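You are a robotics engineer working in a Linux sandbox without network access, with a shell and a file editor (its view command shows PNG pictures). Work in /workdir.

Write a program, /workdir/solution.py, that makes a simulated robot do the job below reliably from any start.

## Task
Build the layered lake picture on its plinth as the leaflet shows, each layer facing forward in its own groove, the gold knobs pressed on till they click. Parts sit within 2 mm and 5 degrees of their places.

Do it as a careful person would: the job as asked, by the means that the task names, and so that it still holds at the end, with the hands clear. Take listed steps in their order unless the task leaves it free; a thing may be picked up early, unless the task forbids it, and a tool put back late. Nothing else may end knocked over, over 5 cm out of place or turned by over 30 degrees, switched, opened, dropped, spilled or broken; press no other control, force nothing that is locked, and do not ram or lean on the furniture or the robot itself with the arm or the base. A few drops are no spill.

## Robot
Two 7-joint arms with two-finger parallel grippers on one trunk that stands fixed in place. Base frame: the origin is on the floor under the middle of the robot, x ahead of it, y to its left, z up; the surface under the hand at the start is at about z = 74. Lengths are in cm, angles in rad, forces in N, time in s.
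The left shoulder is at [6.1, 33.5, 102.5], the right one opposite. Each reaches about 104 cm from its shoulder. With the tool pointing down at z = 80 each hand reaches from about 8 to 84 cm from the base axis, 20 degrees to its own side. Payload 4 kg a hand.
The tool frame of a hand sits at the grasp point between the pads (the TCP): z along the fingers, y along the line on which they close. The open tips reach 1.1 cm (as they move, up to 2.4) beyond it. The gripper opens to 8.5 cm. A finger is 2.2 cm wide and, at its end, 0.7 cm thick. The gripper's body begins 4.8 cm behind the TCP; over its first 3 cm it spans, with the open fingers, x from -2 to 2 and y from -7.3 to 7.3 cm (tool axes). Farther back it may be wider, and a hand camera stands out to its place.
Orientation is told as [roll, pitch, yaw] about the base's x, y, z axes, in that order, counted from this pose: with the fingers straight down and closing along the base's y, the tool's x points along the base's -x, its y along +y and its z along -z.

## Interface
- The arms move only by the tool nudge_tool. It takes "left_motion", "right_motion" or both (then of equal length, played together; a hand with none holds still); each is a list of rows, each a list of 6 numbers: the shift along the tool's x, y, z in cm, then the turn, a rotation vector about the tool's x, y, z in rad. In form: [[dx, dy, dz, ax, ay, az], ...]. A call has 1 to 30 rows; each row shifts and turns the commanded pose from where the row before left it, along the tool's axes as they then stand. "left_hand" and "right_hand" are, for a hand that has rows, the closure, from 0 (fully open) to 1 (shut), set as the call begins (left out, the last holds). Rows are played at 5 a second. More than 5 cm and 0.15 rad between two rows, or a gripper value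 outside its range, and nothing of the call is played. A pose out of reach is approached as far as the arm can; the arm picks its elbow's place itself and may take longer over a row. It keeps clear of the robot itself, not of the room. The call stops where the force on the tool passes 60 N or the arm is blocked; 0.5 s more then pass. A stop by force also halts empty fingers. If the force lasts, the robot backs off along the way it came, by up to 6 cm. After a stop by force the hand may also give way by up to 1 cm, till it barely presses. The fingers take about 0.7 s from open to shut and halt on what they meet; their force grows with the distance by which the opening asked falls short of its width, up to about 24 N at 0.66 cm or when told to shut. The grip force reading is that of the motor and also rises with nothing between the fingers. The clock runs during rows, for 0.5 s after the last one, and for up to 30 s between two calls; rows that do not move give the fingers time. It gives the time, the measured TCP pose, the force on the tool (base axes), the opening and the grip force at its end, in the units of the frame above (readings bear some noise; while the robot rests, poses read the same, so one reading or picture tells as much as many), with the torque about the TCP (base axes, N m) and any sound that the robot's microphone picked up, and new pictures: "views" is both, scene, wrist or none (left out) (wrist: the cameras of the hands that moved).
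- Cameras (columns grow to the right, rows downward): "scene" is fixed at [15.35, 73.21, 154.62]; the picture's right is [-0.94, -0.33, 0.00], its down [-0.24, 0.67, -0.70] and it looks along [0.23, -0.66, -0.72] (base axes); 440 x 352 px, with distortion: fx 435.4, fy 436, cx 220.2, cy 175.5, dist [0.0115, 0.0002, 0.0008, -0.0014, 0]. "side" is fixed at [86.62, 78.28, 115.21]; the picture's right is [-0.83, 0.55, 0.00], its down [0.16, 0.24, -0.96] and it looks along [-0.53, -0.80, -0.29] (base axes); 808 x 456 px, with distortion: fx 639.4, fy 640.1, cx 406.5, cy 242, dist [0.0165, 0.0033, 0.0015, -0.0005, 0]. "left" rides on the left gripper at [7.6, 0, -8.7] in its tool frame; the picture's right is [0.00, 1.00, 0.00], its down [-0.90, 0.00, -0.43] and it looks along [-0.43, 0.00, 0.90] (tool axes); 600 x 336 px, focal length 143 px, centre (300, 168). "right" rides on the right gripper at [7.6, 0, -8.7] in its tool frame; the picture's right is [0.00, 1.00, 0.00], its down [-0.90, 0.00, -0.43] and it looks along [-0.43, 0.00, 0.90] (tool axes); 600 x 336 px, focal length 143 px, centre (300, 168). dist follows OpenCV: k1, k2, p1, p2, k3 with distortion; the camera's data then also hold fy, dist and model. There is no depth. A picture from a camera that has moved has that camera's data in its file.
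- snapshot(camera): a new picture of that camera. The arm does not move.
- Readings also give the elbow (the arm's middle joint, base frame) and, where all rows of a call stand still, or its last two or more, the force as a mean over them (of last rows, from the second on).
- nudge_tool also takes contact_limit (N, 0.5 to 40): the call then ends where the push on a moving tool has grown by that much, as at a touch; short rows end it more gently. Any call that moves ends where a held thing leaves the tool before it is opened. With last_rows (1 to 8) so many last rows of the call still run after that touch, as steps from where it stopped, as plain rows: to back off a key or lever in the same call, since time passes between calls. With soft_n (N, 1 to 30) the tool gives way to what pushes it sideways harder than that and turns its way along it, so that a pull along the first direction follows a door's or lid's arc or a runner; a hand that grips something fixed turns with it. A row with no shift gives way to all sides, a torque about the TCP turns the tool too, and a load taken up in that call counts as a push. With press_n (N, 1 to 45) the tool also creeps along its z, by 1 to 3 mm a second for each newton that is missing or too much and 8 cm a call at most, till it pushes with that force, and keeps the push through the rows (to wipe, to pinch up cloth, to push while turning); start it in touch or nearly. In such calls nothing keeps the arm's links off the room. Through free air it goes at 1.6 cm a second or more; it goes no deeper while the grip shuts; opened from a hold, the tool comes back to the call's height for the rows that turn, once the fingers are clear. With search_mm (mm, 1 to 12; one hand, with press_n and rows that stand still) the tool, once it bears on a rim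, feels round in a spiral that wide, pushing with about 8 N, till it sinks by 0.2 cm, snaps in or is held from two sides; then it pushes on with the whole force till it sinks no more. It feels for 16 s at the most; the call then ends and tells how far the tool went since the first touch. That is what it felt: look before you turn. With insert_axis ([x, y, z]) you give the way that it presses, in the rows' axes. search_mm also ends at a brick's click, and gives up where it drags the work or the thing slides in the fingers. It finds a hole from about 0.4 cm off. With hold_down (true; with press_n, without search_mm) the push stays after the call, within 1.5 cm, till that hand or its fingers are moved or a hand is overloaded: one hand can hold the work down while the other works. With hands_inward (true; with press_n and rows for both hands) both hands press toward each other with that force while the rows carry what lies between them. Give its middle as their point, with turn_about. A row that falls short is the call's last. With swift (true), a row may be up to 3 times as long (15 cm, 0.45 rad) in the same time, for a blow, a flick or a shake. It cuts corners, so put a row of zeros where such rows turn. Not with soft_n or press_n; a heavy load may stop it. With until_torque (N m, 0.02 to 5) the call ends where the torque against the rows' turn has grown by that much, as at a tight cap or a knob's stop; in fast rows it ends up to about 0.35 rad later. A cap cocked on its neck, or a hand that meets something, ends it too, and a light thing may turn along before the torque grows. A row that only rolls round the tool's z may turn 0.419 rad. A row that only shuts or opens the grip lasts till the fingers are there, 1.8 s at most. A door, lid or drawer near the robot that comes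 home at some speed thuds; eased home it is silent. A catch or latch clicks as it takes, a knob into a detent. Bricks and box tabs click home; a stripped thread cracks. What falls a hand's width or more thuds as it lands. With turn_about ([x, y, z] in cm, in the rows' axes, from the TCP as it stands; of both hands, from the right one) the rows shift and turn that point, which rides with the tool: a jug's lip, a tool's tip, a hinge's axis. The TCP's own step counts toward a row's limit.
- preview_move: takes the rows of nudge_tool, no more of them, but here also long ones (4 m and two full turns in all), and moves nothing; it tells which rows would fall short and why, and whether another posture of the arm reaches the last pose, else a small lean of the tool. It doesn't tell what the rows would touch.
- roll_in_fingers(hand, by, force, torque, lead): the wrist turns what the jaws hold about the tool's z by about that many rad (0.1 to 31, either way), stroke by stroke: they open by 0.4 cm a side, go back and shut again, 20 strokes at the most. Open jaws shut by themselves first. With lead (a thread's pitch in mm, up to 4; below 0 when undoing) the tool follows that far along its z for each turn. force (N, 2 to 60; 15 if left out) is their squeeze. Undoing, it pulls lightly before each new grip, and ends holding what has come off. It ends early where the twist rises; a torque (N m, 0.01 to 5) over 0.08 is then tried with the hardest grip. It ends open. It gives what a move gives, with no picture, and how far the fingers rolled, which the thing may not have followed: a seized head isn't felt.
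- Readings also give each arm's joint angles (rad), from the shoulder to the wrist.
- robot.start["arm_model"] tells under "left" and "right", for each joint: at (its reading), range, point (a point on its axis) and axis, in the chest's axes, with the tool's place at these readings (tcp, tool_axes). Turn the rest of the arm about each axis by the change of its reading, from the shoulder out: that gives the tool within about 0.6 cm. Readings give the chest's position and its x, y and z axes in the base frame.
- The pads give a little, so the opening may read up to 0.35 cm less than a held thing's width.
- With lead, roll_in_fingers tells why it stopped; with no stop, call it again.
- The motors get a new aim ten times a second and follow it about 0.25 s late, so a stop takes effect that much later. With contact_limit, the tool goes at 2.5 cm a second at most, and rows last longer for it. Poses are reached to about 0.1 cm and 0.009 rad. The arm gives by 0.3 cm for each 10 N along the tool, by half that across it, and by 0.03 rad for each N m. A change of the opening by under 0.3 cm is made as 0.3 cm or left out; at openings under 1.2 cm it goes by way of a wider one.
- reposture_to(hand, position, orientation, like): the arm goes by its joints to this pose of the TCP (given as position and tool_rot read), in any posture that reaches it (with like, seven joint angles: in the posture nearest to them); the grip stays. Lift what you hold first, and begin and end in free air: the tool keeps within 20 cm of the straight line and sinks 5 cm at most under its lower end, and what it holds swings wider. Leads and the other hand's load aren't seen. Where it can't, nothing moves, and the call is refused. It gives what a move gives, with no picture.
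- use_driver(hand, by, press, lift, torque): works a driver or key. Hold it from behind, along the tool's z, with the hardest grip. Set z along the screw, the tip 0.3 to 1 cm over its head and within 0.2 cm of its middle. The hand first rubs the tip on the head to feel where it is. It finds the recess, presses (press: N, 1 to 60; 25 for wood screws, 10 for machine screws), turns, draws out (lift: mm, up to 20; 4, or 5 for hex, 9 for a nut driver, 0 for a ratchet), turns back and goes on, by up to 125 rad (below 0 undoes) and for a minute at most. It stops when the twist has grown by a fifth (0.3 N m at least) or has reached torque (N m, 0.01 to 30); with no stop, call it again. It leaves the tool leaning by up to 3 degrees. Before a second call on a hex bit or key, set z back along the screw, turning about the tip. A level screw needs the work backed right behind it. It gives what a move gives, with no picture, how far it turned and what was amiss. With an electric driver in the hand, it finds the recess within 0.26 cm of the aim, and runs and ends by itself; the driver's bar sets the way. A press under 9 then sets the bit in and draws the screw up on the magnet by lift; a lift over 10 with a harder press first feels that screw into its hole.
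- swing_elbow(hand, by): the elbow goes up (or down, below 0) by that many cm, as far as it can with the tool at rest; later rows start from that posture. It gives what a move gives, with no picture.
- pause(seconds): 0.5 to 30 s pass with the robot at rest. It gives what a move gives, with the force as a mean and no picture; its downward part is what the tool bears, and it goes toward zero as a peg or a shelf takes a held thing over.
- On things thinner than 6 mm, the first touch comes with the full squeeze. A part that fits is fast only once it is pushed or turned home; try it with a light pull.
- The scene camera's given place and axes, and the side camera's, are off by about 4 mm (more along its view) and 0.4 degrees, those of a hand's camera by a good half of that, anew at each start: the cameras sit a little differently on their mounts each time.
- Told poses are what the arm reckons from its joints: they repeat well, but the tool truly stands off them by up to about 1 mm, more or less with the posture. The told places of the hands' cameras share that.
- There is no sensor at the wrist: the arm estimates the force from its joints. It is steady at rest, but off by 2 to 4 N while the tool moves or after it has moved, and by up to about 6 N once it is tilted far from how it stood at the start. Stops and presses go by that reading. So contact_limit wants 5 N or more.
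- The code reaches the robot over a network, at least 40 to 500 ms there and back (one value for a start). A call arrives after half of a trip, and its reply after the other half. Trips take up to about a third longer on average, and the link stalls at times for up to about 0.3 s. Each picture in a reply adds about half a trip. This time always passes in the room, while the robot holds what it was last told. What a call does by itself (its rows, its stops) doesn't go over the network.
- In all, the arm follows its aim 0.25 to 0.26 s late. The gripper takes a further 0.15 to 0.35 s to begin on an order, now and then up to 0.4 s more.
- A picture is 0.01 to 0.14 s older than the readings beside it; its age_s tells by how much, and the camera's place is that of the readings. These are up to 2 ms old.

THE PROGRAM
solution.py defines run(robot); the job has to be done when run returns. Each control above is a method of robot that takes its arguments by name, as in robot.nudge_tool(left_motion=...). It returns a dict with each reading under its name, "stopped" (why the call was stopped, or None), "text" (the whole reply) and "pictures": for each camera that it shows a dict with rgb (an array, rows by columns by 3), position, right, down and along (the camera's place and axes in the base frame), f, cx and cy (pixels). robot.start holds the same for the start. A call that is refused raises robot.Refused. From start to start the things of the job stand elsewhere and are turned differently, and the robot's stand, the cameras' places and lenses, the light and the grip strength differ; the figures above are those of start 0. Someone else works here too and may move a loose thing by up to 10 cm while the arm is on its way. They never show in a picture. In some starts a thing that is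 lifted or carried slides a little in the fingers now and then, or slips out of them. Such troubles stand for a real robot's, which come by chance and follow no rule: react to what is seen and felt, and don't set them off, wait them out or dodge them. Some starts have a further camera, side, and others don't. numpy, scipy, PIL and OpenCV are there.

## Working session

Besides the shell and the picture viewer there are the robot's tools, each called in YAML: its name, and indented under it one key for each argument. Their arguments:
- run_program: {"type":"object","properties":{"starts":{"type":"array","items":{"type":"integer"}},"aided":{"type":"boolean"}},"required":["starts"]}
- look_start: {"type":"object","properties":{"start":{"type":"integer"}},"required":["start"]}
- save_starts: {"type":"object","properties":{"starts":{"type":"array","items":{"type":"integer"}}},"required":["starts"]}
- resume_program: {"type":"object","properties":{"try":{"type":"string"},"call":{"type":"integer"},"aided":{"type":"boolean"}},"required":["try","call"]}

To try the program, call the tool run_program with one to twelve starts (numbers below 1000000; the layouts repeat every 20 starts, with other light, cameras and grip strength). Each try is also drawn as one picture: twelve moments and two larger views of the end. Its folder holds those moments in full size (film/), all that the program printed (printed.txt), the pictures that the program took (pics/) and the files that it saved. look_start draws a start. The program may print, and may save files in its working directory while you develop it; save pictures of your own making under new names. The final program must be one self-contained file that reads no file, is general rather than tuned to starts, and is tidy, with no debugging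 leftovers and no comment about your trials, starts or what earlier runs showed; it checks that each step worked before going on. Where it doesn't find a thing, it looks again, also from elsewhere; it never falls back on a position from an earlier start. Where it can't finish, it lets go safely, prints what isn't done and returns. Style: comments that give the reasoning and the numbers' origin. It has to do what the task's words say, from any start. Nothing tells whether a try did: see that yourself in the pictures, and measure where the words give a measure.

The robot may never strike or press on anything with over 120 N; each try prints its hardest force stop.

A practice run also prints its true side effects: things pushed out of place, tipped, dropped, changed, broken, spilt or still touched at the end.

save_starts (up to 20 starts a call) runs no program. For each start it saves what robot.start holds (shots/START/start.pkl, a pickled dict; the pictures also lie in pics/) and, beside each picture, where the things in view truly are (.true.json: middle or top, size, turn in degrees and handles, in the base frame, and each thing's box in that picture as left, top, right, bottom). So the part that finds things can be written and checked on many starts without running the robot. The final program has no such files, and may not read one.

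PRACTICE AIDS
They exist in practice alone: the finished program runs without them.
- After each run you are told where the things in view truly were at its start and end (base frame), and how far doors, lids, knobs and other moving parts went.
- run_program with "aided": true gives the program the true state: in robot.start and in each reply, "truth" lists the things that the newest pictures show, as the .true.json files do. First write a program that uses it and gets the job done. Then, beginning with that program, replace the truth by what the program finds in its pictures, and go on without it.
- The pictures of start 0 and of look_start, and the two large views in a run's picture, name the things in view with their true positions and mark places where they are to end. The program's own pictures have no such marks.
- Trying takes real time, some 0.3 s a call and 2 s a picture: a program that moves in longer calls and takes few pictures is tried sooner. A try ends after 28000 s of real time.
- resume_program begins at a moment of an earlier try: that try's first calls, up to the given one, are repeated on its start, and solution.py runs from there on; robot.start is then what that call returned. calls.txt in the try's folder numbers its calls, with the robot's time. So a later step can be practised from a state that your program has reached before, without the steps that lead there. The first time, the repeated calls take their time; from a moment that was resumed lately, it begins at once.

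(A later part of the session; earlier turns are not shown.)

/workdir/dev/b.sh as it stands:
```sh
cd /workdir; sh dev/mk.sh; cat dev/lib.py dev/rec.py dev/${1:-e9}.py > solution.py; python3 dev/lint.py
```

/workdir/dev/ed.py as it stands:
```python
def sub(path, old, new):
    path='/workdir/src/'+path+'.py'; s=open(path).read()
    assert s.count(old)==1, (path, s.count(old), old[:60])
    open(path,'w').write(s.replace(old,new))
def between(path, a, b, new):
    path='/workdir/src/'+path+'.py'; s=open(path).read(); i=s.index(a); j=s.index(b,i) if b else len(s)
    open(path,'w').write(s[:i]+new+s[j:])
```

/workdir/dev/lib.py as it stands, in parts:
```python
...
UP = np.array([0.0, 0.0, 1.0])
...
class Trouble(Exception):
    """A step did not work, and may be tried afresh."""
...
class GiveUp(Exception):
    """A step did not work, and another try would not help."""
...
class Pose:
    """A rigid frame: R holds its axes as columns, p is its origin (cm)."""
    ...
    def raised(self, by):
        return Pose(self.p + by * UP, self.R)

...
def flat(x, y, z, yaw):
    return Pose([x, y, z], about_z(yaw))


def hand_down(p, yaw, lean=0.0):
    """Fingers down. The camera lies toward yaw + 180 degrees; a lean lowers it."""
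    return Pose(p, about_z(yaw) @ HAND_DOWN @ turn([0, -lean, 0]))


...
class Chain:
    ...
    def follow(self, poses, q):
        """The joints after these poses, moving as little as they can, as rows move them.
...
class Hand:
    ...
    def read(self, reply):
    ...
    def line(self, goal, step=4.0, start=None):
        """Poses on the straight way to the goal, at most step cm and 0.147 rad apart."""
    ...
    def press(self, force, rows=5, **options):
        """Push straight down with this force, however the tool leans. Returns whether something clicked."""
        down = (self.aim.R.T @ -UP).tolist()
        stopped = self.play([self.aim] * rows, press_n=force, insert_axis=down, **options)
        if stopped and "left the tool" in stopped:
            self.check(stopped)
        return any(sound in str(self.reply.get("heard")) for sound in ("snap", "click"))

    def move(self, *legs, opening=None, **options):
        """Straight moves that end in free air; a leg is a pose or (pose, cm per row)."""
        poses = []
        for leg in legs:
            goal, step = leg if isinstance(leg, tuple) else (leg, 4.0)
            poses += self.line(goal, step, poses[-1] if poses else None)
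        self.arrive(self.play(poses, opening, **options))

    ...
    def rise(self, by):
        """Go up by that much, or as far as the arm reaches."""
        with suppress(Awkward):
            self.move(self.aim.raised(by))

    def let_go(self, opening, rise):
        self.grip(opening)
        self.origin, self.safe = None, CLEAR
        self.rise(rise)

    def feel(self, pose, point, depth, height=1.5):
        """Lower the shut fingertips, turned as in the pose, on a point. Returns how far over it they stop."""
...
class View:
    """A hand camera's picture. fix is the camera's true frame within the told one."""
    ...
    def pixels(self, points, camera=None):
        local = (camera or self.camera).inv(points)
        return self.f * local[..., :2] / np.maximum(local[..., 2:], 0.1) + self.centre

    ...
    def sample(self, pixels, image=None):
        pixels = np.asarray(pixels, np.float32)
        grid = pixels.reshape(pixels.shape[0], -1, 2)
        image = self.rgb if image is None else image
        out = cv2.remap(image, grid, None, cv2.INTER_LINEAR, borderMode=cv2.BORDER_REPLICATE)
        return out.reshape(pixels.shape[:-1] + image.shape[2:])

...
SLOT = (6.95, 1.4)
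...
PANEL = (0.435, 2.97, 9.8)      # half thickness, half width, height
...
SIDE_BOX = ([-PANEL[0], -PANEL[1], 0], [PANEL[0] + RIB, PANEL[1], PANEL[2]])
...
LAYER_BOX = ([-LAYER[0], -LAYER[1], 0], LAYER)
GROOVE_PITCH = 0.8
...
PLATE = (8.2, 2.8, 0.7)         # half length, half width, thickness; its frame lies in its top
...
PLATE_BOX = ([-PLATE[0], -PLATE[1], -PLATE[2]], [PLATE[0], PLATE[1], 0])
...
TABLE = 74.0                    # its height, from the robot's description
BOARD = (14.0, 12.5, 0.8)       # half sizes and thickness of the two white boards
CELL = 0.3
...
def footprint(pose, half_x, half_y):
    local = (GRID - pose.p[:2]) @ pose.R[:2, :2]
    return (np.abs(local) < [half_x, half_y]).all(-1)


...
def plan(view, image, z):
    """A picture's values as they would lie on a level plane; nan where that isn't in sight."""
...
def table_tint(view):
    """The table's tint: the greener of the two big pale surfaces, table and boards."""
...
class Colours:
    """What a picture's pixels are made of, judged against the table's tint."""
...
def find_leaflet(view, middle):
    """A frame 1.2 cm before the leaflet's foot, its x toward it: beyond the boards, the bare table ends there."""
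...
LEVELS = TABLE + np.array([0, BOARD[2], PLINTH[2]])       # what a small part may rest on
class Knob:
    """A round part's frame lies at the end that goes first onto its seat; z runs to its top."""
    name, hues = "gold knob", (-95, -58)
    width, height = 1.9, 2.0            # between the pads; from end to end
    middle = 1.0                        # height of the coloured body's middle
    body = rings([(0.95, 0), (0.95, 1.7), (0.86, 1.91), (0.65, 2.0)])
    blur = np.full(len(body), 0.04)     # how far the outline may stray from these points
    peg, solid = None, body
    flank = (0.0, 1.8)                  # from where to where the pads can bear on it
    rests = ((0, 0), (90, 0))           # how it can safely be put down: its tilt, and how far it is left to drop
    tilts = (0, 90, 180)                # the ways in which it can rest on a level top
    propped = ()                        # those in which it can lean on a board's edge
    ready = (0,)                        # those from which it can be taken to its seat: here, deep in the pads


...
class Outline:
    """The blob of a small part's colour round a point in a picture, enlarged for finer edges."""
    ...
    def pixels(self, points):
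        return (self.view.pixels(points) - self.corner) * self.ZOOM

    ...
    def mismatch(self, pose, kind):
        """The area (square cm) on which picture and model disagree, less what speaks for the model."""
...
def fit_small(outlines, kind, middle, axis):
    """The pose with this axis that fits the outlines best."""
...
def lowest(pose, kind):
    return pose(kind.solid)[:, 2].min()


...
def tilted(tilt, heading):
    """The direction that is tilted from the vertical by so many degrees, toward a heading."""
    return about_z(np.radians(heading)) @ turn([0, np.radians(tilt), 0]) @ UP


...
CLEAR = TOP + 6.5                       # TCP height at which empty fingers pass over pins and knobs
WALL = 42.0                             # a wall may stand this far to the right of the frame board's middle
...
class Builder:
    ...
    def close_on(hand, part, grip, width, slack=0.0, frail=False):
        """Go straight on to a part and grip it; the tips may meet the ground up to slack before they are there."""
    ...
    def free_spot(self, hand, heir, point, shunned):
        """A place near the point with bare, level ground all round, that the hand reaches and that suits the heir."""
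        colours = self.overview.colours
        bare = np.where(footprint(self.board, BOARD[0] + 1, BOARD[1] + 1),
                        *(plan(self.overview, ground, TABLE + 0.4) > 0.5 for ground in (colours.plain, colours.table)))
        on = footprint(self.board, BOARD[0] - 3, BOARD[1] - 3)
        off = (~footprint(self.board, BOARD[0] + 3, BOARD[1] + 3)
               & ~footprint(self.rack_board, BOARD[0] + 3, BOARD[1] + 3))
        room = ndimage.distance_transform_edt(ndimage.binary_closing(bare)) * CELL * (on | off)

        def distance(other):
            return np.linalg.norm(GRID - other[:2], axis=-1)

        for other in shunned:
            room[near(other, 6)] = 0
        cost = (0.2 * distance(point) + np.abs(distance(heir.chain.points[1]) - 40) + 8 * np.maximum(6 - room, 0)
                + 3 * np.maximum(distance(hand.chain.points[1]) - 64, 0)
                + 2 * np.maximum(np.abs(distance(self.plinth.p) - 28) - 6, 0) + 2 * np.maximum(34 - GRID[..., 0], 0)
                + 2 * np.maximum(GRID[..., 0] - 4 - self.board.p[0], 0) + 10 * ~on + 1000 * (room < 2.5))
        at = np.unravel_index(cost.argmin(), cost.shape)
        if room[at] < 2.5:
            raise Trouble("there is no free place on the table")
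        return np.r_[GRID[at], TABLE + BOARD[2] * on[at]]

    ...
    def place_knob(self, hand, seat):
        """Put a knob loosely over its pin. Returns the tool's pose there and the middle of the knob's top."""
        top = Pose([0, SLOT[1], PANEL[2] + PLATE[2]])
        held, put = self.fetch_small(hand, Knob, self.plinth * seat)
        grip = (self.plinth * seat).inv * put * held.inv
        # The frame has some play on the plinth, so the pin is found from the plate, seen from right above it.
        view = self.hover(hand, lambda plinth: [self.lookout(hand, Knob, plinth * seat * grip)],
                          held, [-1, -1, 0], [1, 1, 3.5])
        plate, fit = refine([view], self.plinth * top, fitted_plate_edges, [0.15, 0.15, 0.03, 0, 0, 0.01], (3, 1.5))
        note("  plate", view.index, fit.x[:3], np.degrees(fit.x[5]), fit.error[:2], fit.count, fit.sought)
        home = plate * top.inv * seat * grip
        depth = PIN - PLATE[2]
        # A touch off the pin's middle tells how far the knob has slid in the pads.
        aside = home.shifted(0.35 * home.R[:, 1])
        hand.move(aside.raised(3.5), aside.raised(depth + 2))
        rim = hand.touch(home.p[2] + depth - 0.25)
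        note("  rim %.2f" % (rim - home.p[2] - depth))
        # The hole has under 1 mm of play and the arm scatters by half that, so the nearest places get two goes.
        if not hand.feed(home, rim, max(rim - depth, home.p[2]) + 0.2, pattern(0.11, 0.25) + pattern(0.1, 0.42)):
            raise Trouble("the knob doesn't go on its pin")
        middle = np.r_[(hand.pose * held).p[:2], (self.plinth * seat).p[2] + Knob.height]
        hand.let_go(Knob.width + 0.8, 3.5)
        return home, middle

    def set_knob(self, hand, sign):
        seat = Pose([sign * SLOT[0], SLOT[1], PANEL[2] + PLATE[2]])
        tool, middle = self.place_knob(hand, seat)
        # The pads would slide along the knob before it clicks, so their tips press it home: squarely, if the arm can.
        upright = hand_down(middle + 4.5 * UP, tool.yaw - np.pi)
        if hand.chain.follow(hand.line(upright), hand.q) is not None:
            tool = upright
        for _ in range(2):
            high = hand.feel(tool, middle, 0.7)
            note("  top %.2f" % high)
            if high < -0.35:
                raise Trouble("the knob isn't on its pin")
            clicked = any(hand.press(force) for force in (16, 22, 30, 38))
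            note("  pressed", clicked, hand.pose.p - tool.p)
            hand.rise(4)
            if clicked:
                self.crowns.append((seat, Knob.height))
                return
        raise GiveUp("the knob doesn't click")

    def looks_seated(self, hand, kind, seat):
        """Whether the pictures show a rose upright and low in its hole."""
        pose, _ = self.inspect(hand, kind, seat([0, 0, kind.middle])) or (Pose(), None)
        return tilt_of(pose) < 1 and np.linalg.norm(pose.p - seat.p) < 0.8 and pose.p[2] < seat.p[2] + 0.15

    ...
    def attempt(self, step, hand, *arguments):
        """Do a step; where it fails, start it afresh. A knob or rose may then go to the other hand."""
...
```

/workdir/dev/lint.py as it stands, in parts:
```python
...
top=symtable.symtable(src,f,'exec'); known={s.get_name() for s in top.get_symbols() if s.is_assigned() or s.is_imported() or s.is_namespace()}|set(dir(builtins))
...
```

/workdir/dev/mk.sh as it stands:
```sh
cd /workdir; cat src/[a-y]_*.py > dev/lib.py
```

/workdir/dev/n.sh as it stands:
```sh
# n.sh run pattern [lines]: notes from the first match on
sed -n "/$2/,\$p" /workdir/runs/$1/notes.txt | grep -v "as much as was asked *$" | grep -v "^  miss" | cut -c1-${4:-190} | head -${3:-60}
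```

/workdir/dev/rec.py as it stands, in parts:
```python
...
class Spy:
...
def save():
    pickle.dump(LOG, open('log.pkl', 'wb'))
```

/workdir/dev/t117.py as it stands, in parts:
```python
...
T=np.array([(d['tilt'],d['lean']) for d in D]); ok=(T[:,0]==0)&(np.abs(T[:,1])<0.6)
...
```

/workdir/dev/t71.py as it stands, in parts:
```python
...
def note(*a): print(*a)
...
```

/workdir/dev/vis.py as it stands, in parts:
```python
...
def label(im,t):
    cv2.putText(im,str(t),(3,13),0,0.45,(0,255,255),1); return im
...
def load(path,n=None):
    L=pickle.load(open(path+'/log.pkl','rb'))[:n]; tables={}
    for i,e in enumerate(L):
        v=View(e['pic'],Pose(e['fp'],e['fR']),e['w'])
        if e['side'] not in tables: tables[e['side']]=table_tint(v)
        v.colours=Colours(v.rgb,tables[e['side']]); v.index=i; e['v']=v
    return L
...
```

```bash
cd /workdir; cat > dev/t119.py <<'E'
import pickle
exec(open('/workdir/dev/lib.py').read())
np.set_printoptions(suppress=True,precision=2,linewidth=200)
L=pickle.load(open('runs/042_start502/log.pkl','rb'))
for i in range(52,66):
    e=L[i]; print(i,e['tag'][:30],[ (t['centre'],t['tilt']) for t in e.get('truth') or [] if 'knob' in t['name'] or 'rose' in t['name']])
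ov=[i for i,e in enumerate(L) if 'locate' in e['tag']]; print(ov)
def crop(i,p,h=45,z=4):
    e=L[i]; v=View(e['pic'],Pose(e['fp'],e['fR']),e['w']); at=v.pixels(np.array(p))
    s=np.arange(-h,h,1/z); return v.sample(at+np.stack(np.meshgrid(s,s),-1))
P=[39.1,-30.9,75.5]
cv2.imwrite('/tmp/m.png',np.uint8(np.hstack([crop(i,P) for i in (ov[-1],91,93)]))[:,:,::-1])
E
python3 dev/t119.py | cut -c1-200; sh dev/n.sh 042_start502 "== set_knob \[-1\]" 16
```

```text
52 take_plate<fetch [([32.3, -30.6, 76.1], 0), ([40.3, -16.7, 76.4], 6), ([27.5, -25.5, 74.9], 90), ([36.2, -9.6, 74.9], 90)]
53 close_on<take [([32.3, -30.6, 76.1], 0), ([40.3, -16.7, 76.4], 6), ([27.5, -25.5, 74.9], 90), ([36.2, -9.6, 74.9], 90)]
54 set_plate<attempt [([32.3, -30.6, 76.1], 0), ([40.3, -16.8, 76.4], 6), ([27.5, -25.5, 74.9], 90), ([36.2, -9.6, 74.9], 90)]
55 set_plate<attempt [([32.3, -30.6, 76.1], 0), ([40.3, -16.8, 76.4], 6), ([27.5, -25.5, 74.9], 90), ([36.2, -9.6, 74.9], 90)]
56 look_down<locate [([32.3, -30.6, 76.1], 0), ([40.3, -16.8, 76.4], 6), ([27.5, -25.5, 74.9], 90), ([36.2, -9.6, 74.9], 90)]
57 close_looks<inspect [([32.3, -30.6, 76.1], 0), ([40.3, -16.8, 76.4], 6), ([27.5, -25.5, 74.9], 90), ([36.2, -9.6, 74.9], 90)]
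58 close_looks<inspect [([32.3, -30.6, 76.1], 0), ([40.3, -16.8, 76.4], 6), ([27.5, -25.5, 74.9], 90), ([36.2, -9.6, 74.9], 90)]
59 close_looks<inspect [([32.3, -30.6, 76.1], 0), ([40.3, -16.8, 76.4], 6), ([27.5, -25.5, 74.9], 90), ([36.2, -9.6, 74.9], 90)]
60 close_looks<inspect [([32.3, -30.6, 76.1], 0), ([40.3, -16.8, 76.4], 6), ([27.5, -25.5, 74.9], 90), ([36.2, -9.6, 74.9], 90)]
61 close_looks<inspect [([32.3, -30.6, 76.1], 0), ([40.3, -16.8, 76.4], 6), ([27.5, -25.5, 74.9], 90), ([36.2, -9.6, 74.9], 90)]
62 close_looks<inspect [([32.3, -30.6, 76.1], 0), ([40.3, -16.8, 76.4], 6), ([27.5, -25.5, 74.9], 90), ([36.2, -9.6, 74.9], 90)]
63 take_small<fetch_small [([32.3, -30.6, 76.1], 0), ([40.3, -16.8, 76.4], 6), ([27.5, -25.5, 74.9], 90), ([36.2, -9.6, 74.9], 90)]
64 close_on<take [([32.3, -30.6, 76.1], 0), ([40.3, -16.8, 76.4], 6), ([27.5, -25.5, 74.9], 90), ([36.2, -9.6, 75.0], 90)]
65 close_looks<inspect [([32.3, -30.6, 76.1], 0), ([40.3, -18.3, 76.0], 88), ([27.5, -25.5, 74.9], 90), ([42.9, -24.1, 75.7], 90)]
[56]
== set_knob [-1] right 249 t409
  small gold knob 59 [36.31 -9.5  75.06] [0. 1. 0.] cost 0.55 lead 0.26
  small gold knob 62 [36.28 -9.52 74.98] [0. 1. 0.] cost 0.41 lead 0.33
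  way right [ 43.  -25.   75.8] lean 105 pick 15 put 15 True [0.   0.   1.92]
  before grip [-0.02 -0.04 -0.04]
  gripped 1.87 39 N [-0.06  0.02  0.03]
  ~true in hand 64 gold knob [0.01 0.08 1.86] tilt 90
  small gold knob 67 [ 42.96 -24.07  75.71] [0. 1. 0.] cost 0.38 lead 0.43
  way right [ 43.9  -30.    74.85] lean 45 pick 45 put 45 False [-0.    0.    2.37]
  before grip [-0.06  0.01 -0.02]
  gripped 1.87 39 N [ 0.01 -0.02 -0.02]
  ~true in hand 69 gold knob [ 0.09 -0.03  2.35] tilt 90
  small gold knob 72 [ 43.99 -30.02  75.76] [0. 0. 1.] cost 0.64 lead 0.70
  way None [33.96 -1.94 86.9 ] lean 0 pick 0 put 0 False [0.   0.   1.62]
  before grip [ 0.    0.04 -0.02]
  gripped 1.84 39 N [-0.07  0.01  0.02]
```

View /tmp/m.png

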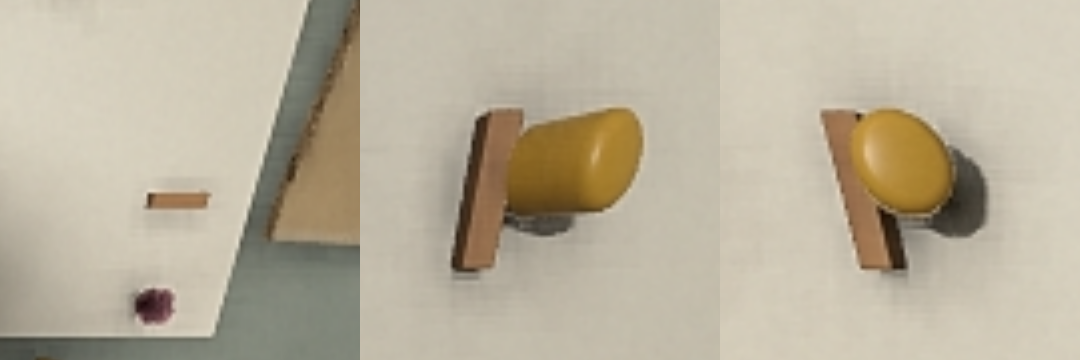

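```bash
cd /workdir; sed -n 1,75p src/e_plan.py; cat > dev/t120.py <<'E'
import pickle
exec(open('/workdir/dev/lib.py').read())
np.set_printoptions(suppress=True,precision=2,linewidth=200)
L=pickle.load(open('runs/042_start502/log.pkl','rb'))
def view(i):
    e=L[i]; v=View(e['pic'],Pose(e['fp'],e['fR']),e['w']); first=next(x for x in L if x['side']==e['side']); v.colours=Colours(v.rgb,table_tint(View(first['pic'],Pose(),first['w']))); return v
ov=view(56); board=flat(44,-23.5,TABLE+BOARD[2],-np.pi/2); colours=ov.colours
print(BOARD,CELL)
bare = np.where(footprint(board, BOARD[0] + 1, BOARD[1] + 1),*(plan(ov, ground, TABLE + 0.4) > 0.5 for ground in (colours.plain, colours.table)))
ims=[np.uint8(b*255) for b in (bare,ndimage.binary_closing(bare))]
cv2.imwrite('/tmp/m.png',cv2.resize(np.hstack(ims),None,fx=2,fy=2,interpolation=cv2.INTER_NEAREST))
E
python3 dev/t120.py
```

```text
# ---------------------------------------------------------------- the table from above

TABLE = 74.0                    # its height, from the robot's description
BOARD = (14.0, 12.5, 0.8)       # half sizes and thickness of the two white boards
CELL = 0.3
GRID = np.stack(np.meshgrid(np.arange(10, 85, CELL), np.arange(-66, 54, CELL), indexing="ij"), -1)


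def level(z):
    return np.concatenate([GRID, np.full(GRID.shape[:2] + (1,), float(z))], -1)


def footprint(pose, half_x, half_y):
    local = (GRID - pose.p[:2]) @ pose.R[:2, :2]
    return (np.abs(local) < [half_x, half_y]).all(-1)


def near(point, radius):
    return np.linalg.norm(GRID - point[:2], axis=-1) < radius


def plan(view, image, z):
    """A picture's values as they would lie on a level plane; nan where that isn't in sight."""
    pixels = view.pixels(level(z))
    tips = view.pixels(view.tool([1.1, 0, 2.7]))[1]
    values = view.sample(pixels, np.asarray(image, np.float32))
    values[~view.inside(pixels) | (pixels[..., 1] > tips)] = np.nan
    return values


def tint(rgb):
    """Log red over green, log blue over green, log green: light only shifts the last."""
    logs = np.log(np.asarray(rgb, np.float32) + 4)
    return np.stack([logs[..., 0] - logs[..., 1], logs[..., 2] - logs[..., 1], logs[..., 1]], -1)


def table_tint(view):
    """The table's tint: the greener of the two big pale surfaces, table and boards."""
    seen = plan(view, tint(cv2.blur(view.rgb, (3, 3))), TABLE)[GRID[..., 0] > 20]
    seen = seen[(np.abs(seen[:, :2]) < 0.3).all(1) & (seen[:, 2] > 4.2)]
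    if len(seen) < 1000:
        raise Trouble("the table isn't in sight")
    return np.median(seen[seen[:, 0] < np.percentile(seen[:, 0], 15) + 0.04], 0)


class Colours:
    """What a picture's pixels are made of, judged against the table's tint."""

    def __init__(self, rgb, table):
        self.base, self.tint = table, tint(rgb) - table
        self.red, self.blue, self.light = np.moveaxis(self.tint, -1, 0)
        self.glare = rgb[..., 1] > 228          # only a sunlit board is this bright; it loses its tint
        self.strength = np.hypot(self.red - 0.06, self.blue + 0.02)
        self.hue = np.degrees(np.arctan2(self.blue + 0.02, self.red - 0.06))

    def dyed(self, low, high, strength):
        return ((self.hue - low) % 360 < high - low) & (self.strength > strength)

    @property
    def plain(self):                # bare table or board, in light or in shade
        return (self.strength < 0.15) & (self.light > -0.8)

    @property
    def table(self):
        return self.plain & (self.red < 0.04) & ~self.glare

    @property
    def wood(self):
        return self.dyed(-60, -25, 0.19)

    @property
    def teal(self):
        return (self.red < -0.05) & (np.abs(self.blue) < 0.25) & ((self.light < -0.15) | (self.blue - self.red > 0.2))
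(14.0, 12.5, 0.8) 0.3
```

View /tmp/m.png

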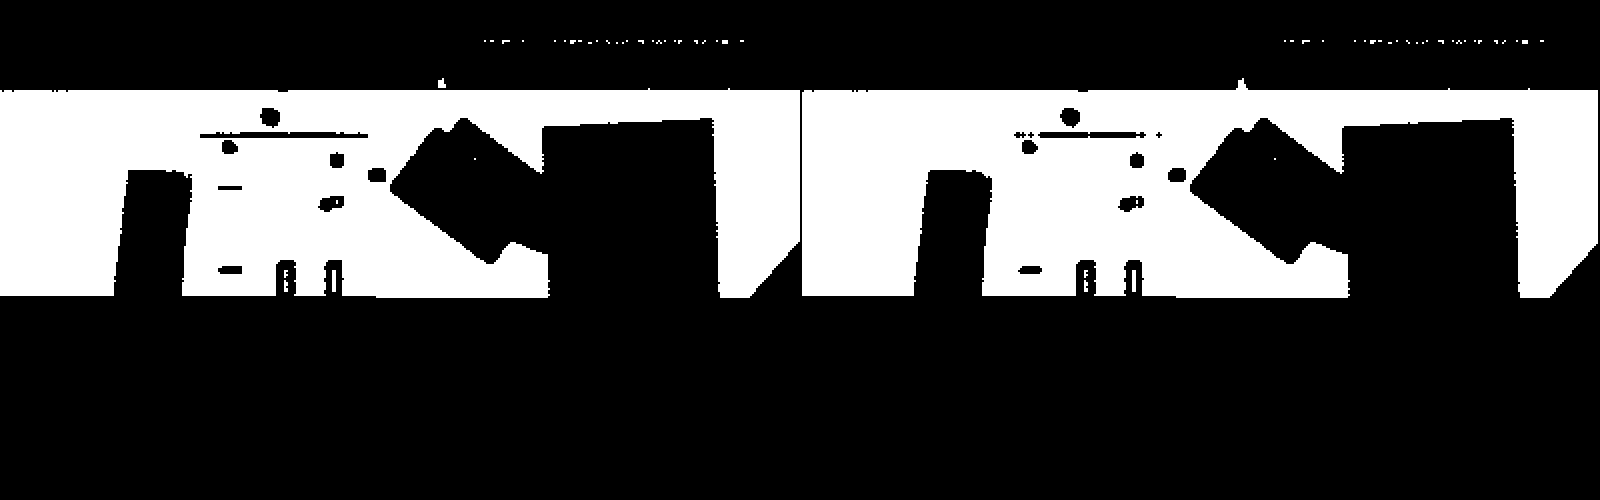

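```bash
cd /workdir; grep -h "^  top " runs/0[34]*/notes.txt | awk '{print $2}' | sort -n | uniq -c | awk '{printf "%s:%s ",$2,$1}'; echo; grep -l "pressed False" runs/*/notes.txt; grep -h "^  fed" -B1 runs/03[678]*/notes.txt | grep -A1 "^  rim" | grep fed | awk '{print $(NF-1),$NF}' | sort | uniq -c | sort -k2n | awk '$3>0.8{printf "%s/%s:%s ",$2,$3,$1}'; echo; grep -l "small2.pkl\|small.pkl" dev/*.py | tr '\n' ' '
```

```text
0.07:1 0.09:2 0.11:1 0.12:3 0.13:6 0.14:6 0.15:3 0.16:13 0.17:12 0.18:15 0.19:24 0.20:6 0.21:9 0.22:7 0.23:3 0.24:7 0.26:2 0.28:2 0.29:1 0.47:1 0.91:1 0.95:1 
runs/021_start200/notes.txt
runs/033_start431/notes.txt
runs/042_start502/notes.txt
0.78/0.86:1 0.80/0.82:1 0.84/0.85:1 0.84/0.88:1 0.85/0.81:1 0.87/0.90:1 0.88/0.90:1 0.89/0.86:1 0.89/0.89:1 0.89/0.90:1 0.89/0.85:2 0.90/0.86:1 0.91/0.82:1 0.91/0.89:1 0.92/0.88:1 0.93/0.84:1 0.93/0.88:1 0.93/0.90:1 0.94/0.89:2 0.94/0.90:3 0.96/0.89:1 0.97/0.87:1 0.99/0.90:1 1.17/1.30:1 1.18/1.30:2 1.19/1.30:1 1.20/1.30:3 1.21/1.30:3 1.22/1.30:2 1.23/1.30:6 1.24/1.30:3 1.26/1.30:4 1.27/1.30:2 1.29/1.30:3 1.30/1.30:2 1.31/1.30:1 1.34/1.30:1 
dev/t104.py dev/t105.py dev/t30.py dev/t31.py dev/t32.py dev/t34.py dev/t36.py dev/t93.py dev/t94.py 
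```

```bash
cd /workdir; cat dev/t104.py dev/t105.py; for r in 021_start200 033_start431; do grep -B6 -A4 "pressed False" runs/$r/notes.txt | grep -v "as much as was asked *$" | cut -c1-200; done; nproc
```

```text
exec(open('/workdir/dev/vis.py').read())
from multiprocessing import Pool
K={k.name:k for k in (Knob,PinkRose,GreenRose)}
D=[o for o in pickle.load(open('dev/small2.pkl','rb')) if 'rose' in o['kind']]
def job(o):
    kind=K[o['kind']]
    vs=[View(e['pic'],Pose(e['fp'],e['fR']),e['w']) for e in o['es']]
    ol=[x for x in (Outline(v,o['p'],kind,o['table']) for v in vs) if 1.5<x.area<7]
    if len(ol)<2: return None
    def trial(tilt,heading):
        pose=fit_small(ol,kind,o['p'],tilted(tilt,heading))
        return np.mean([x.mismatch(pose,kind) for x in ol])+2*max(np.abs(LEVELS-lowest(pose,kind)).min()-0.3,0)
    return {t:min(trial(t,h) for h in range(0,360 if 0<t<180 else 1,15)) for t in (0,32,62,90,120,152,180)},len(ol)
with Pool(2) as p: R=p.map(job,D)
pickle.dump(R,open('/tmp/r104.pkl','wb'))
for o,r in zip(D,R):
    if r is None: continue
    c,n=r; best=min(c,key=c.get); t=o['t']['tilt']
    if abs(best-t)>10 or c[best]>1.0 or t in(153,29): print(o['d'],o['k'],o['kind'][0],n,'true',t,' '.join('%d:%.2f'%x for x in c.items()),'best',best)
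print(np.percentile([min(r[0].values()) for r in R if r],[10,50,90,100]))
exec(open('/workdir/dev/vis.py').read())
from multiprocessing import Pool
K={k.name:k for k in (Knob,PinkRose,GreenRose)}
D=[o for o in pickle.load(open('dev/small2.pkl','rb')) if 'rose' in o['kind']]
def terms(s,pose,kind):
    body=s.drawn(pose(kind.body)); facing=unit(pose.p-s.view.camera.p)@pose.R[:,2]
    free=~body|(facing>0); peg=s.drawn(pose(kind.peg))&free; beside=s.drawn(pose(kind.peg*[2.6,2.6,1]))&free&~peg
    core=s.drawn(pose(kind.body)*0.75+0.25*pose([0,0,kind.middle]))
    return np.array([(body^s.mask).sum(),((body^s.mask)&peg&s.wood).sum(),(peg&~s.wood).sum(),(peg&s.wood).sum(),(beside&s.wood).sum(),(core&s.wood&~peg).sum(),(beside&s.wood&~body).sum()])/s.scale**2
def job(o):
    kind=K[o['kind']]
    vs=[View(e['pic'],Pose(e['fp'],e['fR']),e['w']) for e in o['es']]
    ol=[x for x in (Outline(v,o['p'],kind,o['table']) for v in vs) if 1.5<x.area<7]
    if len(ol)<2: return None
    out=[]
    for t in (0,32,62,90,152,180):
        for h in range(0,360 if 0<t<180 else 1,15):
            pose=fit_small(ol,kind,o['p'],tilted(t,h))
            out.append((t,2*max(np.abs(LEVELS-lowest(pose,kind)).min()-0.3,0)+0.2*(t==32),np.array([terms(x,pose,kind) for x in ol])))
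    return out
import os
if not os.path.exists('/tmp/r105.pkl'):
    with Pool(2) as p: pickle.dump(p.map(job,D),open('/tmp/r105.pkl','wb'))
R=pickle.load(open('/tmp/r105.pkl','rb'))
F={(k,m):(lambda w,wp,pn,pw,bw,cw,bo,k=k,m=m: w-wp+2*(pn+np.minimum(bw-pw,m))+k*cw) for k in (2,4,6,8) for m in (0.1,0.2)}
for name,f in F.items():
    bad=[];M=[];C=[]
    for o,r in zip(D,R):
        if not r: continue
        t=o['t']['tilt']; c=[(f(*x.T).mean()+a,tt) for tt,a,x in r]
        good=min(v for v,tt in c if abs(tt-t)<12); other=min(v for v,tt in c if abs(tt-t)>40); C.append(good)
        M.append(other-good); best=min(c)
        if abs(best[1]-t)>12: bad.append('%s/%d:%d>%d(%.2f)'%(o['d'][-3:],o['k'],t,best[1],good-best[0]))
    print(name,np.percentile(M,[0,2,5,10,50]),'max cost %.2f'%max(C),*bad)
  plate 97 [ 0.   -0.   -0.02] -0.005847926969378929 [0.01 0.  ] 155 188
  in hand [ 0.11 -0.04  0.08] [ 0.03 -0.02  0.03]
  rim -0.23
  fed [0. 0. 0.] [0.02 0.   0.18] 0.69 0.67
  top -0.20
  pressed False [0.14 0.13 1.63]
  top -0.19
  pressed False [0.25 0.09 1.62]
== set_knob (1,) right 376 t560
  small gold knob 100 [ 32.39 -25.45  75.74] [0. 0. 1.] cost 0.64 lead 0.68
  way False [30.93 10.31 86.9 ] lean 0 pick 0 put 0 False [0.   0.   1.62]
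  before grip [ 0.01 -0.04 -0.02]
  plate 72 [ 0.01 -0.    0.  ] 0.04680606843312321 [0.01 0.01] 137 158
  rim -0.06
  fed [0. 0. 0.] [0.07 0.13 0.1 ] 0.94 0.84
  top 0.21
  pressed False [0.22 0.01 1.92]
  top 0.21
  pressed False [0.23 0.01 1.94]
2
```

```bash
cd /workdir; grep -B3 -A9 "top 0.21" runs/033_start431/notes.txt | cut -c1-220 | head -14; cat > dev/t121.py <<'E'
import pickle
exec(open('/workdir/dev/lib.py').read())
np.set_printoptions(suppress=True,precision=2,linewidth=200)
from multiprocessing import Pool
D=[o for o in pickle.load(open('dev/small2.pkl','rb')) if 'knob' in o['kind']]
L=pickle.load(open('runs/042_start502/log.pkl','rb')); first=L[0]
D.append(dict(d='502',k=93,es=L[91:94],p=np.array([39.4,-30.8,76]),t=dict(tilt=30),table=table_tint(View(first['pic'],Pose(),first['w']))))
def job(o):
    kind=Knob
    vs=[View(e['pic'],Pose(e['fp'],e['fR']),e['w']) for e in o['es']]
    ol=[x for x in (Outline(v,o['p'],kind,o['table']) for v in vs) if 1.5<x.area<7]
    if len(ol)<2: return None
    def trial(tilt,heading):
        pose=fit_small(ol,kind,o['p'],tilted(tilt,heading))
        return np.mean([x.mismatch(pose,kind) for x in ol])+2*max(np.abs(LEVELS-lowest(pose,kind)).min()-0.3,0)
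    return {t:min(trial(t,h) for h in range(0,360 if 0<t<180 else 1,15)) for t in (0,30,60,90,120,150,180)}
with Pool(2) as p: R=p.map(job,D)
M=[]
for o,c in zip(D,R):
    if c is None: continue
    t=o['t']['tilt']; m=min(c[a] for a in (30,60,120,150))-min(c[a] for a in (0,90,180)); M.append((t,c[30]-min(c[a] for a in (0,90,180)),m))
    if m<0 or t%90>8 and t%90<82: print(o['d'],o['k'],'true',t,' '.join('%d:%.2f'%x for x in c.items()))
M=np.array(M); print(len(M),np.percentile(M[M[:,0]<3,1],[0,5,50]),np.percentile(M[:,2],[0,2,5,50]))
E
python3 dev/t121.py | tail -40
```

```text
  rim -0.06
  fed [0. 0. 0.] [0.07 0.13 0.1 ] 0.94 0.84
   #283 t466 nudge r {'contact_limit': 5} [43.67 -9.49 91.62] F [-0.6  0.7  2.2] w 0.0 stopped in row 14 (right hand): the force on the tool changed by as much as was asked 
  top 0.21
  pressed False [0.22 0.01 1.92]
   #290 t478 nudge r {'contact_limit': 5} [43.78 -9.47 91.62] F [-1.5  0.4  1.8] w 0.0 stopped in row 18 (right hand): the force on the tool changed by as much as was asked 
  top 0.21
  pressed False [0.23 0.01 1.94]
502 93 true 30 0:1.12 30:0.39 60:1.12 90:1.41 120:1.55 150:1.23 180:2.54
170 [0.09 0.18 0.36] [-0.73  0.09  0.17  0.39]
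```

```bash
cd /workdir; grep -B14 -A3 "top -0.20" runs/021_start200/notes.txt | cut -c1-200; python3 - <<'E'
import pickle
L=pickle.load(open('/workdir/runs/021_start200/log.pkl','rb'))
for i in range(95,min(len(L),101)):
    e=L[i]; print(i,e['tag'][:30],[ (t['centre'],t['tilt']) for t in e.get('truth') or [] if 'knob' in t['name']])
E
grep -n "heard\|snap" runs/042_start494/notes.txt | cut -c1-220 | head
```

```text
  plinth 90 [-0.01 -0.01 -0.02] 0.07 [0.01 0.01] 177 200
== set_knob (-1,) right 338 t496
  small gold knob 94 [ 38.61 -25.1   75.73] [0. 0. 1.] cost 0.59 lead 0.76
  way False [29.78 -3.48 86.9 ] lean 0 pick 0 put 0 False [0.   0.   1.62]
  before grip [ 0.05 -0.08 -0.05]
  gripped 1.88 22 N
  ~true in hand 96 gold knob [-0.15 -0.04  1.51] tilt 0
  ~true in hand 97 gold knob [-0.05 -0.11  1.5 ] tilt 1
  plinth 97 [-0.06 -0.12 -0.04] 0.07 [0.01 0.  ] 172 244
  plate 97 [ 0.   -0.   -0.02] -0.005847926969378929 [0.01 0.  ] 155 188
  in hand [ 0.11 -0.04  0.08] [ 0.03 -0.02  0.03]
  rim -0.23
  fed [0. 0. 0.] [0.02 0.   0.18] 0.69 0.67
   #365 t542 nudge r {'contact_limit': 5} [29.95 -3.44 91.06] F [ 0.8 -0.9  0.8] w 0.0 stopped in row 20 (right hand): the force on the tool changed by as much as was asked 
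  top -0.20
  pressed False [0.14 0.13 1.63]
   #372 t554 nudge r {'contact_limit': 5} [30.01 -3.4  91.07] F [0.3 0.5 0.6] w 0.0 stopped in row 20 (right hand): the force on the tool changed by as much as was asked 
  top -0.19
95 take_small<fetch_small [([38.6, -25.0, 75.8], 0), ([32.4, -25.3, 75.8], 0)]
96 take<take_small [([38.6, -25.0, 75.8], 0), ([32.4, -25.3, 75.8], 0)]
97 hover<place_knob [([23.6, 0.9, 91.4], 1), ([32.4, -25.3, 75.8], 0)]
98 close_looks<inspect [([30.0, -3.4, 87.7], 1), ([32.4, -25.3, 75.8], 0)]
99 close_looks<inspect [([30.0, -3.4, 87.7], 1), ([32.4, -25.3, 75.8], 0)]
100 close_looks<inspect [([30.0, -3.4, 87.7], 1), ([32.4, -25.3, 75.8], 0)]
162:   #270 t470 nudge r {'press_n': 16, 'insert_axis': [-0.001999998666666933, -0.0019999946666709335, 0.9999960000053334]} [57.02 -0.05 91.3 ] F [-1.2 -2.1 15.4] w 0.0 heard: snap 
184:   #303 t526 nudge r {'press_n': 16, 'insert_axis': [1.0842021724855044e-19, 0.0019999986666669333, 0.9999980000006666]} [42.94  0.55 91.3 ] F [-2.3 -2.9 15.2] w 0.0 heard: snap 
```

```bash
cd /workdir; cat dev/res.py | head -60; grep -l "res.py\|resume" dev/e*.py | tr '\n' ' '; tail -32 runs/042_start502/calls.txt | cut -c1-150
```

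```text
def restore(robot, run):
    """dev: the builder's state after the top plate of an earlier try"""
    L = pickle.load(open('/workdir/runs/%s/log.pkl' % run, 'rb'))
    b = Builder(robot); T = {}
    for e in L:
        h = getattr(b, e['side']); h.fix = Pose(e['fp'], e['fR'])
        if h.table is None: h.table = table_tint(View(e['pic'], Pose(), e['w']))
        for t in e['truth'] or []: T[t['name']] = t
    P = lambda n, z: flat(*T[n]['centre'][:2], z, np.radians(T[n]['yaw']))
    b.plinth, b.board, b.rack_board = P('picture plinth', 76.4), P('picture frame board', 74.8) * flat(0,0,0,np.pi/2), P('picture layer board', 74.8) * flat(0,0,0,np.pi/2)
    b.leaflet_x = b.board.p[0] + 16; b.calibrated = {b.left, b.right}; b.parked = {b.left}
    for s in (-1, 1): b.built.append((flat(s * SLOT[0], SLOT[1], 0, np.pi * (s > 0)), *SIDE_BOX))
    for k in range(7): b.built.append((Pose([0, SLOT[1] + GROOVE_PITCH * (3 - k), 0]), *LAYER_BOX))
    seat = Pose([0, SLOT[1], PANEL[2] + PLATE[2]]); b.built.append((seat, *PLATE_BOX)); b.marks = [(seat, fitted_plate_edges)]
    b.right.closure = 1 - b.right.width / 8.5
    b.track_plinth(b.right.look())
    return b
389 694.4 s snapshot
390 695.7 s nudge_tool
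391 699.9 s nudge_tool
392 700.0 s snapshot
393 701.4 s nudge_tool
394 706.7 s nudge_tool
395 707.7 s nudge_tool
396 709.6 s nudge_tool
397 710.6 s nudge_tool
398 712.5 s nudge_tool
399 713.5 s nudge_tool
400 715.2 s nudge_tool
401 717.3 s nudge_tool
402 718.5 s nudge_tool
403 720.1 s nudge_tool
404 721.4 s nudge_tool
405 722.3 s nudge_tool
406 725.0 s nudge_tool
407 726.7 s nudge_tool
408 728.3 s nudge_tool
409 729.9 s nudge_tool
410 731.5 s nudge_tool
411 732.4 s nudge_tool
412 733.3 s nudge_tool
413 734.1 s nudge_tool
414 736.7 s nudge_tool
415 738.4 s nudge_tool
416 740.1 s nudge_tool
417 741.8 s nudge_tool
418 743.4 s nudge_tool
419 744.3 s nudge_tool
420 748.5 s nudge_tool
```

```bash
cd /workdir; cat > /tmp/e.py <<'E'
exec(open('/workdir/dev/ed.py').read())
sub('f_small','''    propped = ()                        # those in which it can lean on a board's edge
''','''    propped = (30,)                     # those in which it can lean on a board's edge or a block
''')
sub('o_small','''        room = ndimage.distance_transform_edt(ndimage.binary_closing(bare)) * CELL * (on | off)
''','''        things, _ = ndimage.label(~bare)
        bare |= np.bincount(things.ravel())[things] < 6         # specks under 0.5 square cm are grain
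        room = ndimage.distance_transform_edt(bare) * CELL * (on | off)
''')
sub('o_small','''        """Put a knob loosely over its pin. Returns the tool's pose there and the middle of the knob's top."""
''','''        """Put a knob loosely over its pin.

        Returns the tool's pose there, the middle of the knob's top, and where the knob was gripped.
        """
''')
sub('o_small','''        hand.let_go(Knob.width + 0.8, 3.5)
        return home, middle
''','''        source = hand.origin
        hand.let_go(Knob.width + 0.8, 3.5)
        return home, middle, source
''')
between('o_small','        tool, middle = self.place_knob(hand, seat)','    def looks_seated','''        home, middle, source = self.place_knob(hand, seat)
        # The pads would slide along the knob before it clicks, so their tips press it home: squarely, if the arm can.
        tool = hand_down(middle + 4.5 * UP, home.yaw - np.pi)
        if hand.chain.follow(hand.line(tool), hand.q) is None:
            tool = home
        for _ in range(2):
            high = hand.feel(tool, middle, 0.7)
            note("  top %.2f" % high)
            if high < -0.35:
                raise Trouble("the knob isn't on its pin")
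            # Till it clicks, it stands 0.2 cm high; one that stands much higher is askew.
            clicked = high < 0.6 and any(hand.press(force) for force in (16, 22, 30, 38))
            note("  pressed", clicked, hand.pose.p - tool.p)
            hand.rise(4)
            if clicked:
                self.crowns.append((seat, Knob.height))
                return
            if high > 0.4:
                knob = Pose(middle + (high - Knob.height) * UP)
                self.hints = [middle]
                hand.move(home.raised(high + 3.5), opening=Knob.width + 2)
                self.close_on(hand, knob, knob.inv * home.raised(high), Knob.width, 0.5)
                hand.origin, hand.safe = source, CLEAR + 2
                hand.move((hand.aim.raised(2), 0.7))
                raise Trouble("the knob sat askew on its pin")
        raise GiveUp("the knob doesn't click")

''')
E
python3 /tmp/e.py; cat > dev/e20.py <<'E'

def run(robot):
    robot=Spy(robot)
    L = pickle.load(open('/workdir/runs/042_start502/log.pkl', 'rb'))
    b = Builder(robot); T = {}
    for e in L:
        h = getattr(b, e['side']); h.fix = Pose(e['fp'], e['fR'])
        if h.table is None: h.table = table_tint(View(e['pic'], Pose(), e['w']))
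        for t in e['truth'] or []: T[t['name']] = t
    P = lambda n, z: flat(*T[n]['centre'][:2], z, np.radians(T[n]['yaw']))
    b.plinth, b.board, b.rack_board = P('picture plinth', 76.4), P('picture frame board', 74.8) * flat(0,0,0,np.pi/2), P('picture layer board', 74.8) * flat(0,0,0,np.pi/2)
    b.rack_pose = b.rack_board * flat(0, 0, 0, np.pi / 2)
    v=View(L[0]['pic'],Pose(),L[0]['w']); v.colours=Colours(v.rgb,b.right.table)
    b.leaflet = find_leaflet(v, (b.board.p + b.rack_board.p) / 2); b.right.chain.wall = b.board.p[1] - WALL
    b.calibrated = {b.left, b.right}; b.parked = {b.left}
    for s in (-1, 1): b.built.append((flat(s * SLOT[0], SLOT[1], 0, np.pi * (s > 0)), *SIDE_BOX))
    for k in range(7): b.built.append((Pose([0, SLOT[1] + GROOVE_PITCH * (3 - k), 0]), *LAYER_BOX))
    seat = Pose([0, SLOT[1], PANEL[2] + PLATE[2]]); b.built.append((seat, *PLATE_BOX)); b.marks = [(seat, fitted_plate_edges)]
    b.crowns=[(Pose([-SLOT[0], SLOT[1], PANEL[2] + PLATE[2]]), 2.0)]
    b.right.closure = 1 - b.right.width / 8.5
    Knob.propped=()
    place=b.place_knob
    def once(*a):
        out=place(*a); Knob.propped=(30,); return out
    b.place_knob=once
    try:
        b.attempt(b.set_knob,b.right,1); print('knob done')
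        b.attempt(b.set_rose,b.right,GreenRose,1)
        b.attempt(b.set_rose,b.right,PinkRose,-1)
    except Exception:
        note(traceback.format_exc()[-900:]); print('CRASH')
    finally: save()
E
sh dev/b.sh e20; python3 - <<'E'
import pickle
L=pickle.load(open('/workdir/runs/042_start502/log.pkl','rb'))
print([(i,L[i]['n']) for i in range(89,96)])
E
cat > dev/t122.py <<'E'
import pickle,glob
exec(open('/workdir/dev/lib.py').read())
np.set_printoptions(suppress=True,precision=2,linewidth=200)
R=[];ims=[]
for f in sorted(glob.glob('runs/03[78]_start*/log.pkl'))+sorted(glob.glob('runs/042_start*/log.pkl')):
    L=pickle.load(open(f,'rb')); T={}
    for e in L:
        for t in e['truth'] or []: T[t['name']]=t
    for e in [e for e in L if 'look_down<locate' in e['tag']][:1]:
        first=next(x for x in L if x['side']==e['side']); v=View(e['pic'],Pose(e['fp'],e['fR']),e['w']); colours=Colours(v.rgb,table_tint(View(first['pic'],Pose(),first['w'])))
        t=T['picture frame board']; board=flat(*t['centre'][:2],74.8,np.radians(t['yaw'])+np.pi/2)
        bare = np.where(footprint(board, BOARD[0] + 1, BOARD[1] + 1),*(plan(v, ground, TABLE + 0.4) > 0.5 for ground in (colours.plain, colours.table)))
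        on = footprint(board, BOARD[0] - 3, BOARD[1] - 3); off=~footprint(board, BOARD[0] + 3, BOARD[1] + 3)
        things,_=ndimage.label(~bare); new=bare|(np.bincount(things.ravel())[things]<6)
        r=[ndimage.distance_transform_edt(b)*CELL for b in (ndimage.binary_closing(bare),new)]
        R.append([((x>4)&m).sum()*CELL**2 for m in (on,off) for x in r]); 
        if R[-1][1]<0.6*R[-1][0] or R[-1][3]<0.8*R[-1][2]: print(f,np.array(R[-1])); ims.append(np.vstack([ndimage.binary_closing(bare)[20:170,:250],new[20:170,:250]]))
print(np.percentile(R,[0,10,50],axis=0))
cv2.imwrite('/tmp/m.png',np.uint8(np.hstack(ims[:6])*255))
E
python3 dev/t122.py
```

```text
never used: ['TRUTH', 'build', 'os', 'run', 'truth']
unused in cue {'view'}
[(89, 366), (90, 370), (91, 379), (92, 381), (93, 383), (94, 385), (95, 389)]
runs/038_start465/log.pkl [ 94.14  55.17 334.26 436.77]
[[ 21.51  19.44  42.48  47.7 ]
 [ 42.95  41.47  85.72 160.87]
 [ 84.15  75.42 340.65 466.02]]
```

resume_program:
  try: "042_start502"
  call: 378
  aided: true

```text
start 502: the program ran to its end; ended at 1489 s after 505 calls; force stops 0; side effects: none; picture: runs/043_start502/film.png
truly, at the start (base frame, cm): picture plinth middle [39.2, 2.7, 75.2], turned 53.0 degrees; grooved frame side middle [51.5, -16.2, 81.5], turned -90.0 degrees; grooved frame side middle [51.5, -23.2, 81.5], turned -90.0 degrees; window mount middle [34.7, 27.9, 79.6], turned -88.0 degrees; reeds layer middle [42.3, 28.2, 79.6], turned -88.0 degrees; boat layer middle [49.9, 28.6, 79.6], turned -88.0 degrees; lake layer middle [30.9, 27.8, 79.6], turned -88.0 degrees; pines layer middle [53.7, 28.7, 79.6], turned -88.0 degrees; mountain layer middle [38.5, 28.1, 79.6], turned -88.0 degrees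; sky layer middle [46.1, 28.4, 79.6], turned -88.0 degrees; open top plate middle [44.0, -31.3, 75.9], turned 0.0 degrees; pegged paper rose middle [32.3, -30.6, 76.1], turned 161.0 degrees; pegged paper rose middle [40.3, -16.7, 76.4], turned 44.0 degrees; gold knob middle [27.5, -25.5, 74.9], turned -102.0 degrees; gold knob middle [36.2, -9.6, 74.9], turned 178.0 degrees; picture frame board middle [44.0, -23.5, 75.2], turned -90.0 degrees
truly, at the end (base frame, cm): picture plinth middle [39.2, 2.6, 75.2], turned 52.0 degrees; grooved frame side middle [42.1, 8.8, 81.5], turned -128.0 degrees; grooved frame side middle [34.0, -1.8, 81.5], turned 53.0 degrees; window mount middle [40.0, 2.1, 81.2], turned 53.0 degrees; reeds layer middle [39.4, 2.5, 81.2], turned 53.0 degrees; boat layer middle [38.7, 3.1, 81.2], turned 53.0 degrees; lake layer middle [38.1, 3.5, 81.2], turned 52.0 degrees; pines layer middle [37.5, 4.0, 81.2], turned 52.0 degrees; mountain layer middle [36.8, 4.5, 81.2], turned 53.0 degrees; sky layer middle [36.2, 5.0, 81.2], turned 53.0 degrees; open top plate middle [38.1, 3.4, 86.5], turned 53.0 degrees; pegged paper rose middle [39.6, -2.8, 76.4], turned -143.0 degrees; pegged paper rose middle [44.4, 3.6, 76.4], turned -84.0 degrees; gold knob middle [42.3, 9.0, 87.9], turned -135.0 degrees; gold knob middle [33.9, -2.0, 87.9], turned -112.0 degrees; picture frame board middle [44.0, -23.5, 75.2], turned -90.0 degrees
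Trying again: the knob doesn't go on its pin.
Trying again: the knob doesn't go on its pin.
knob done
```

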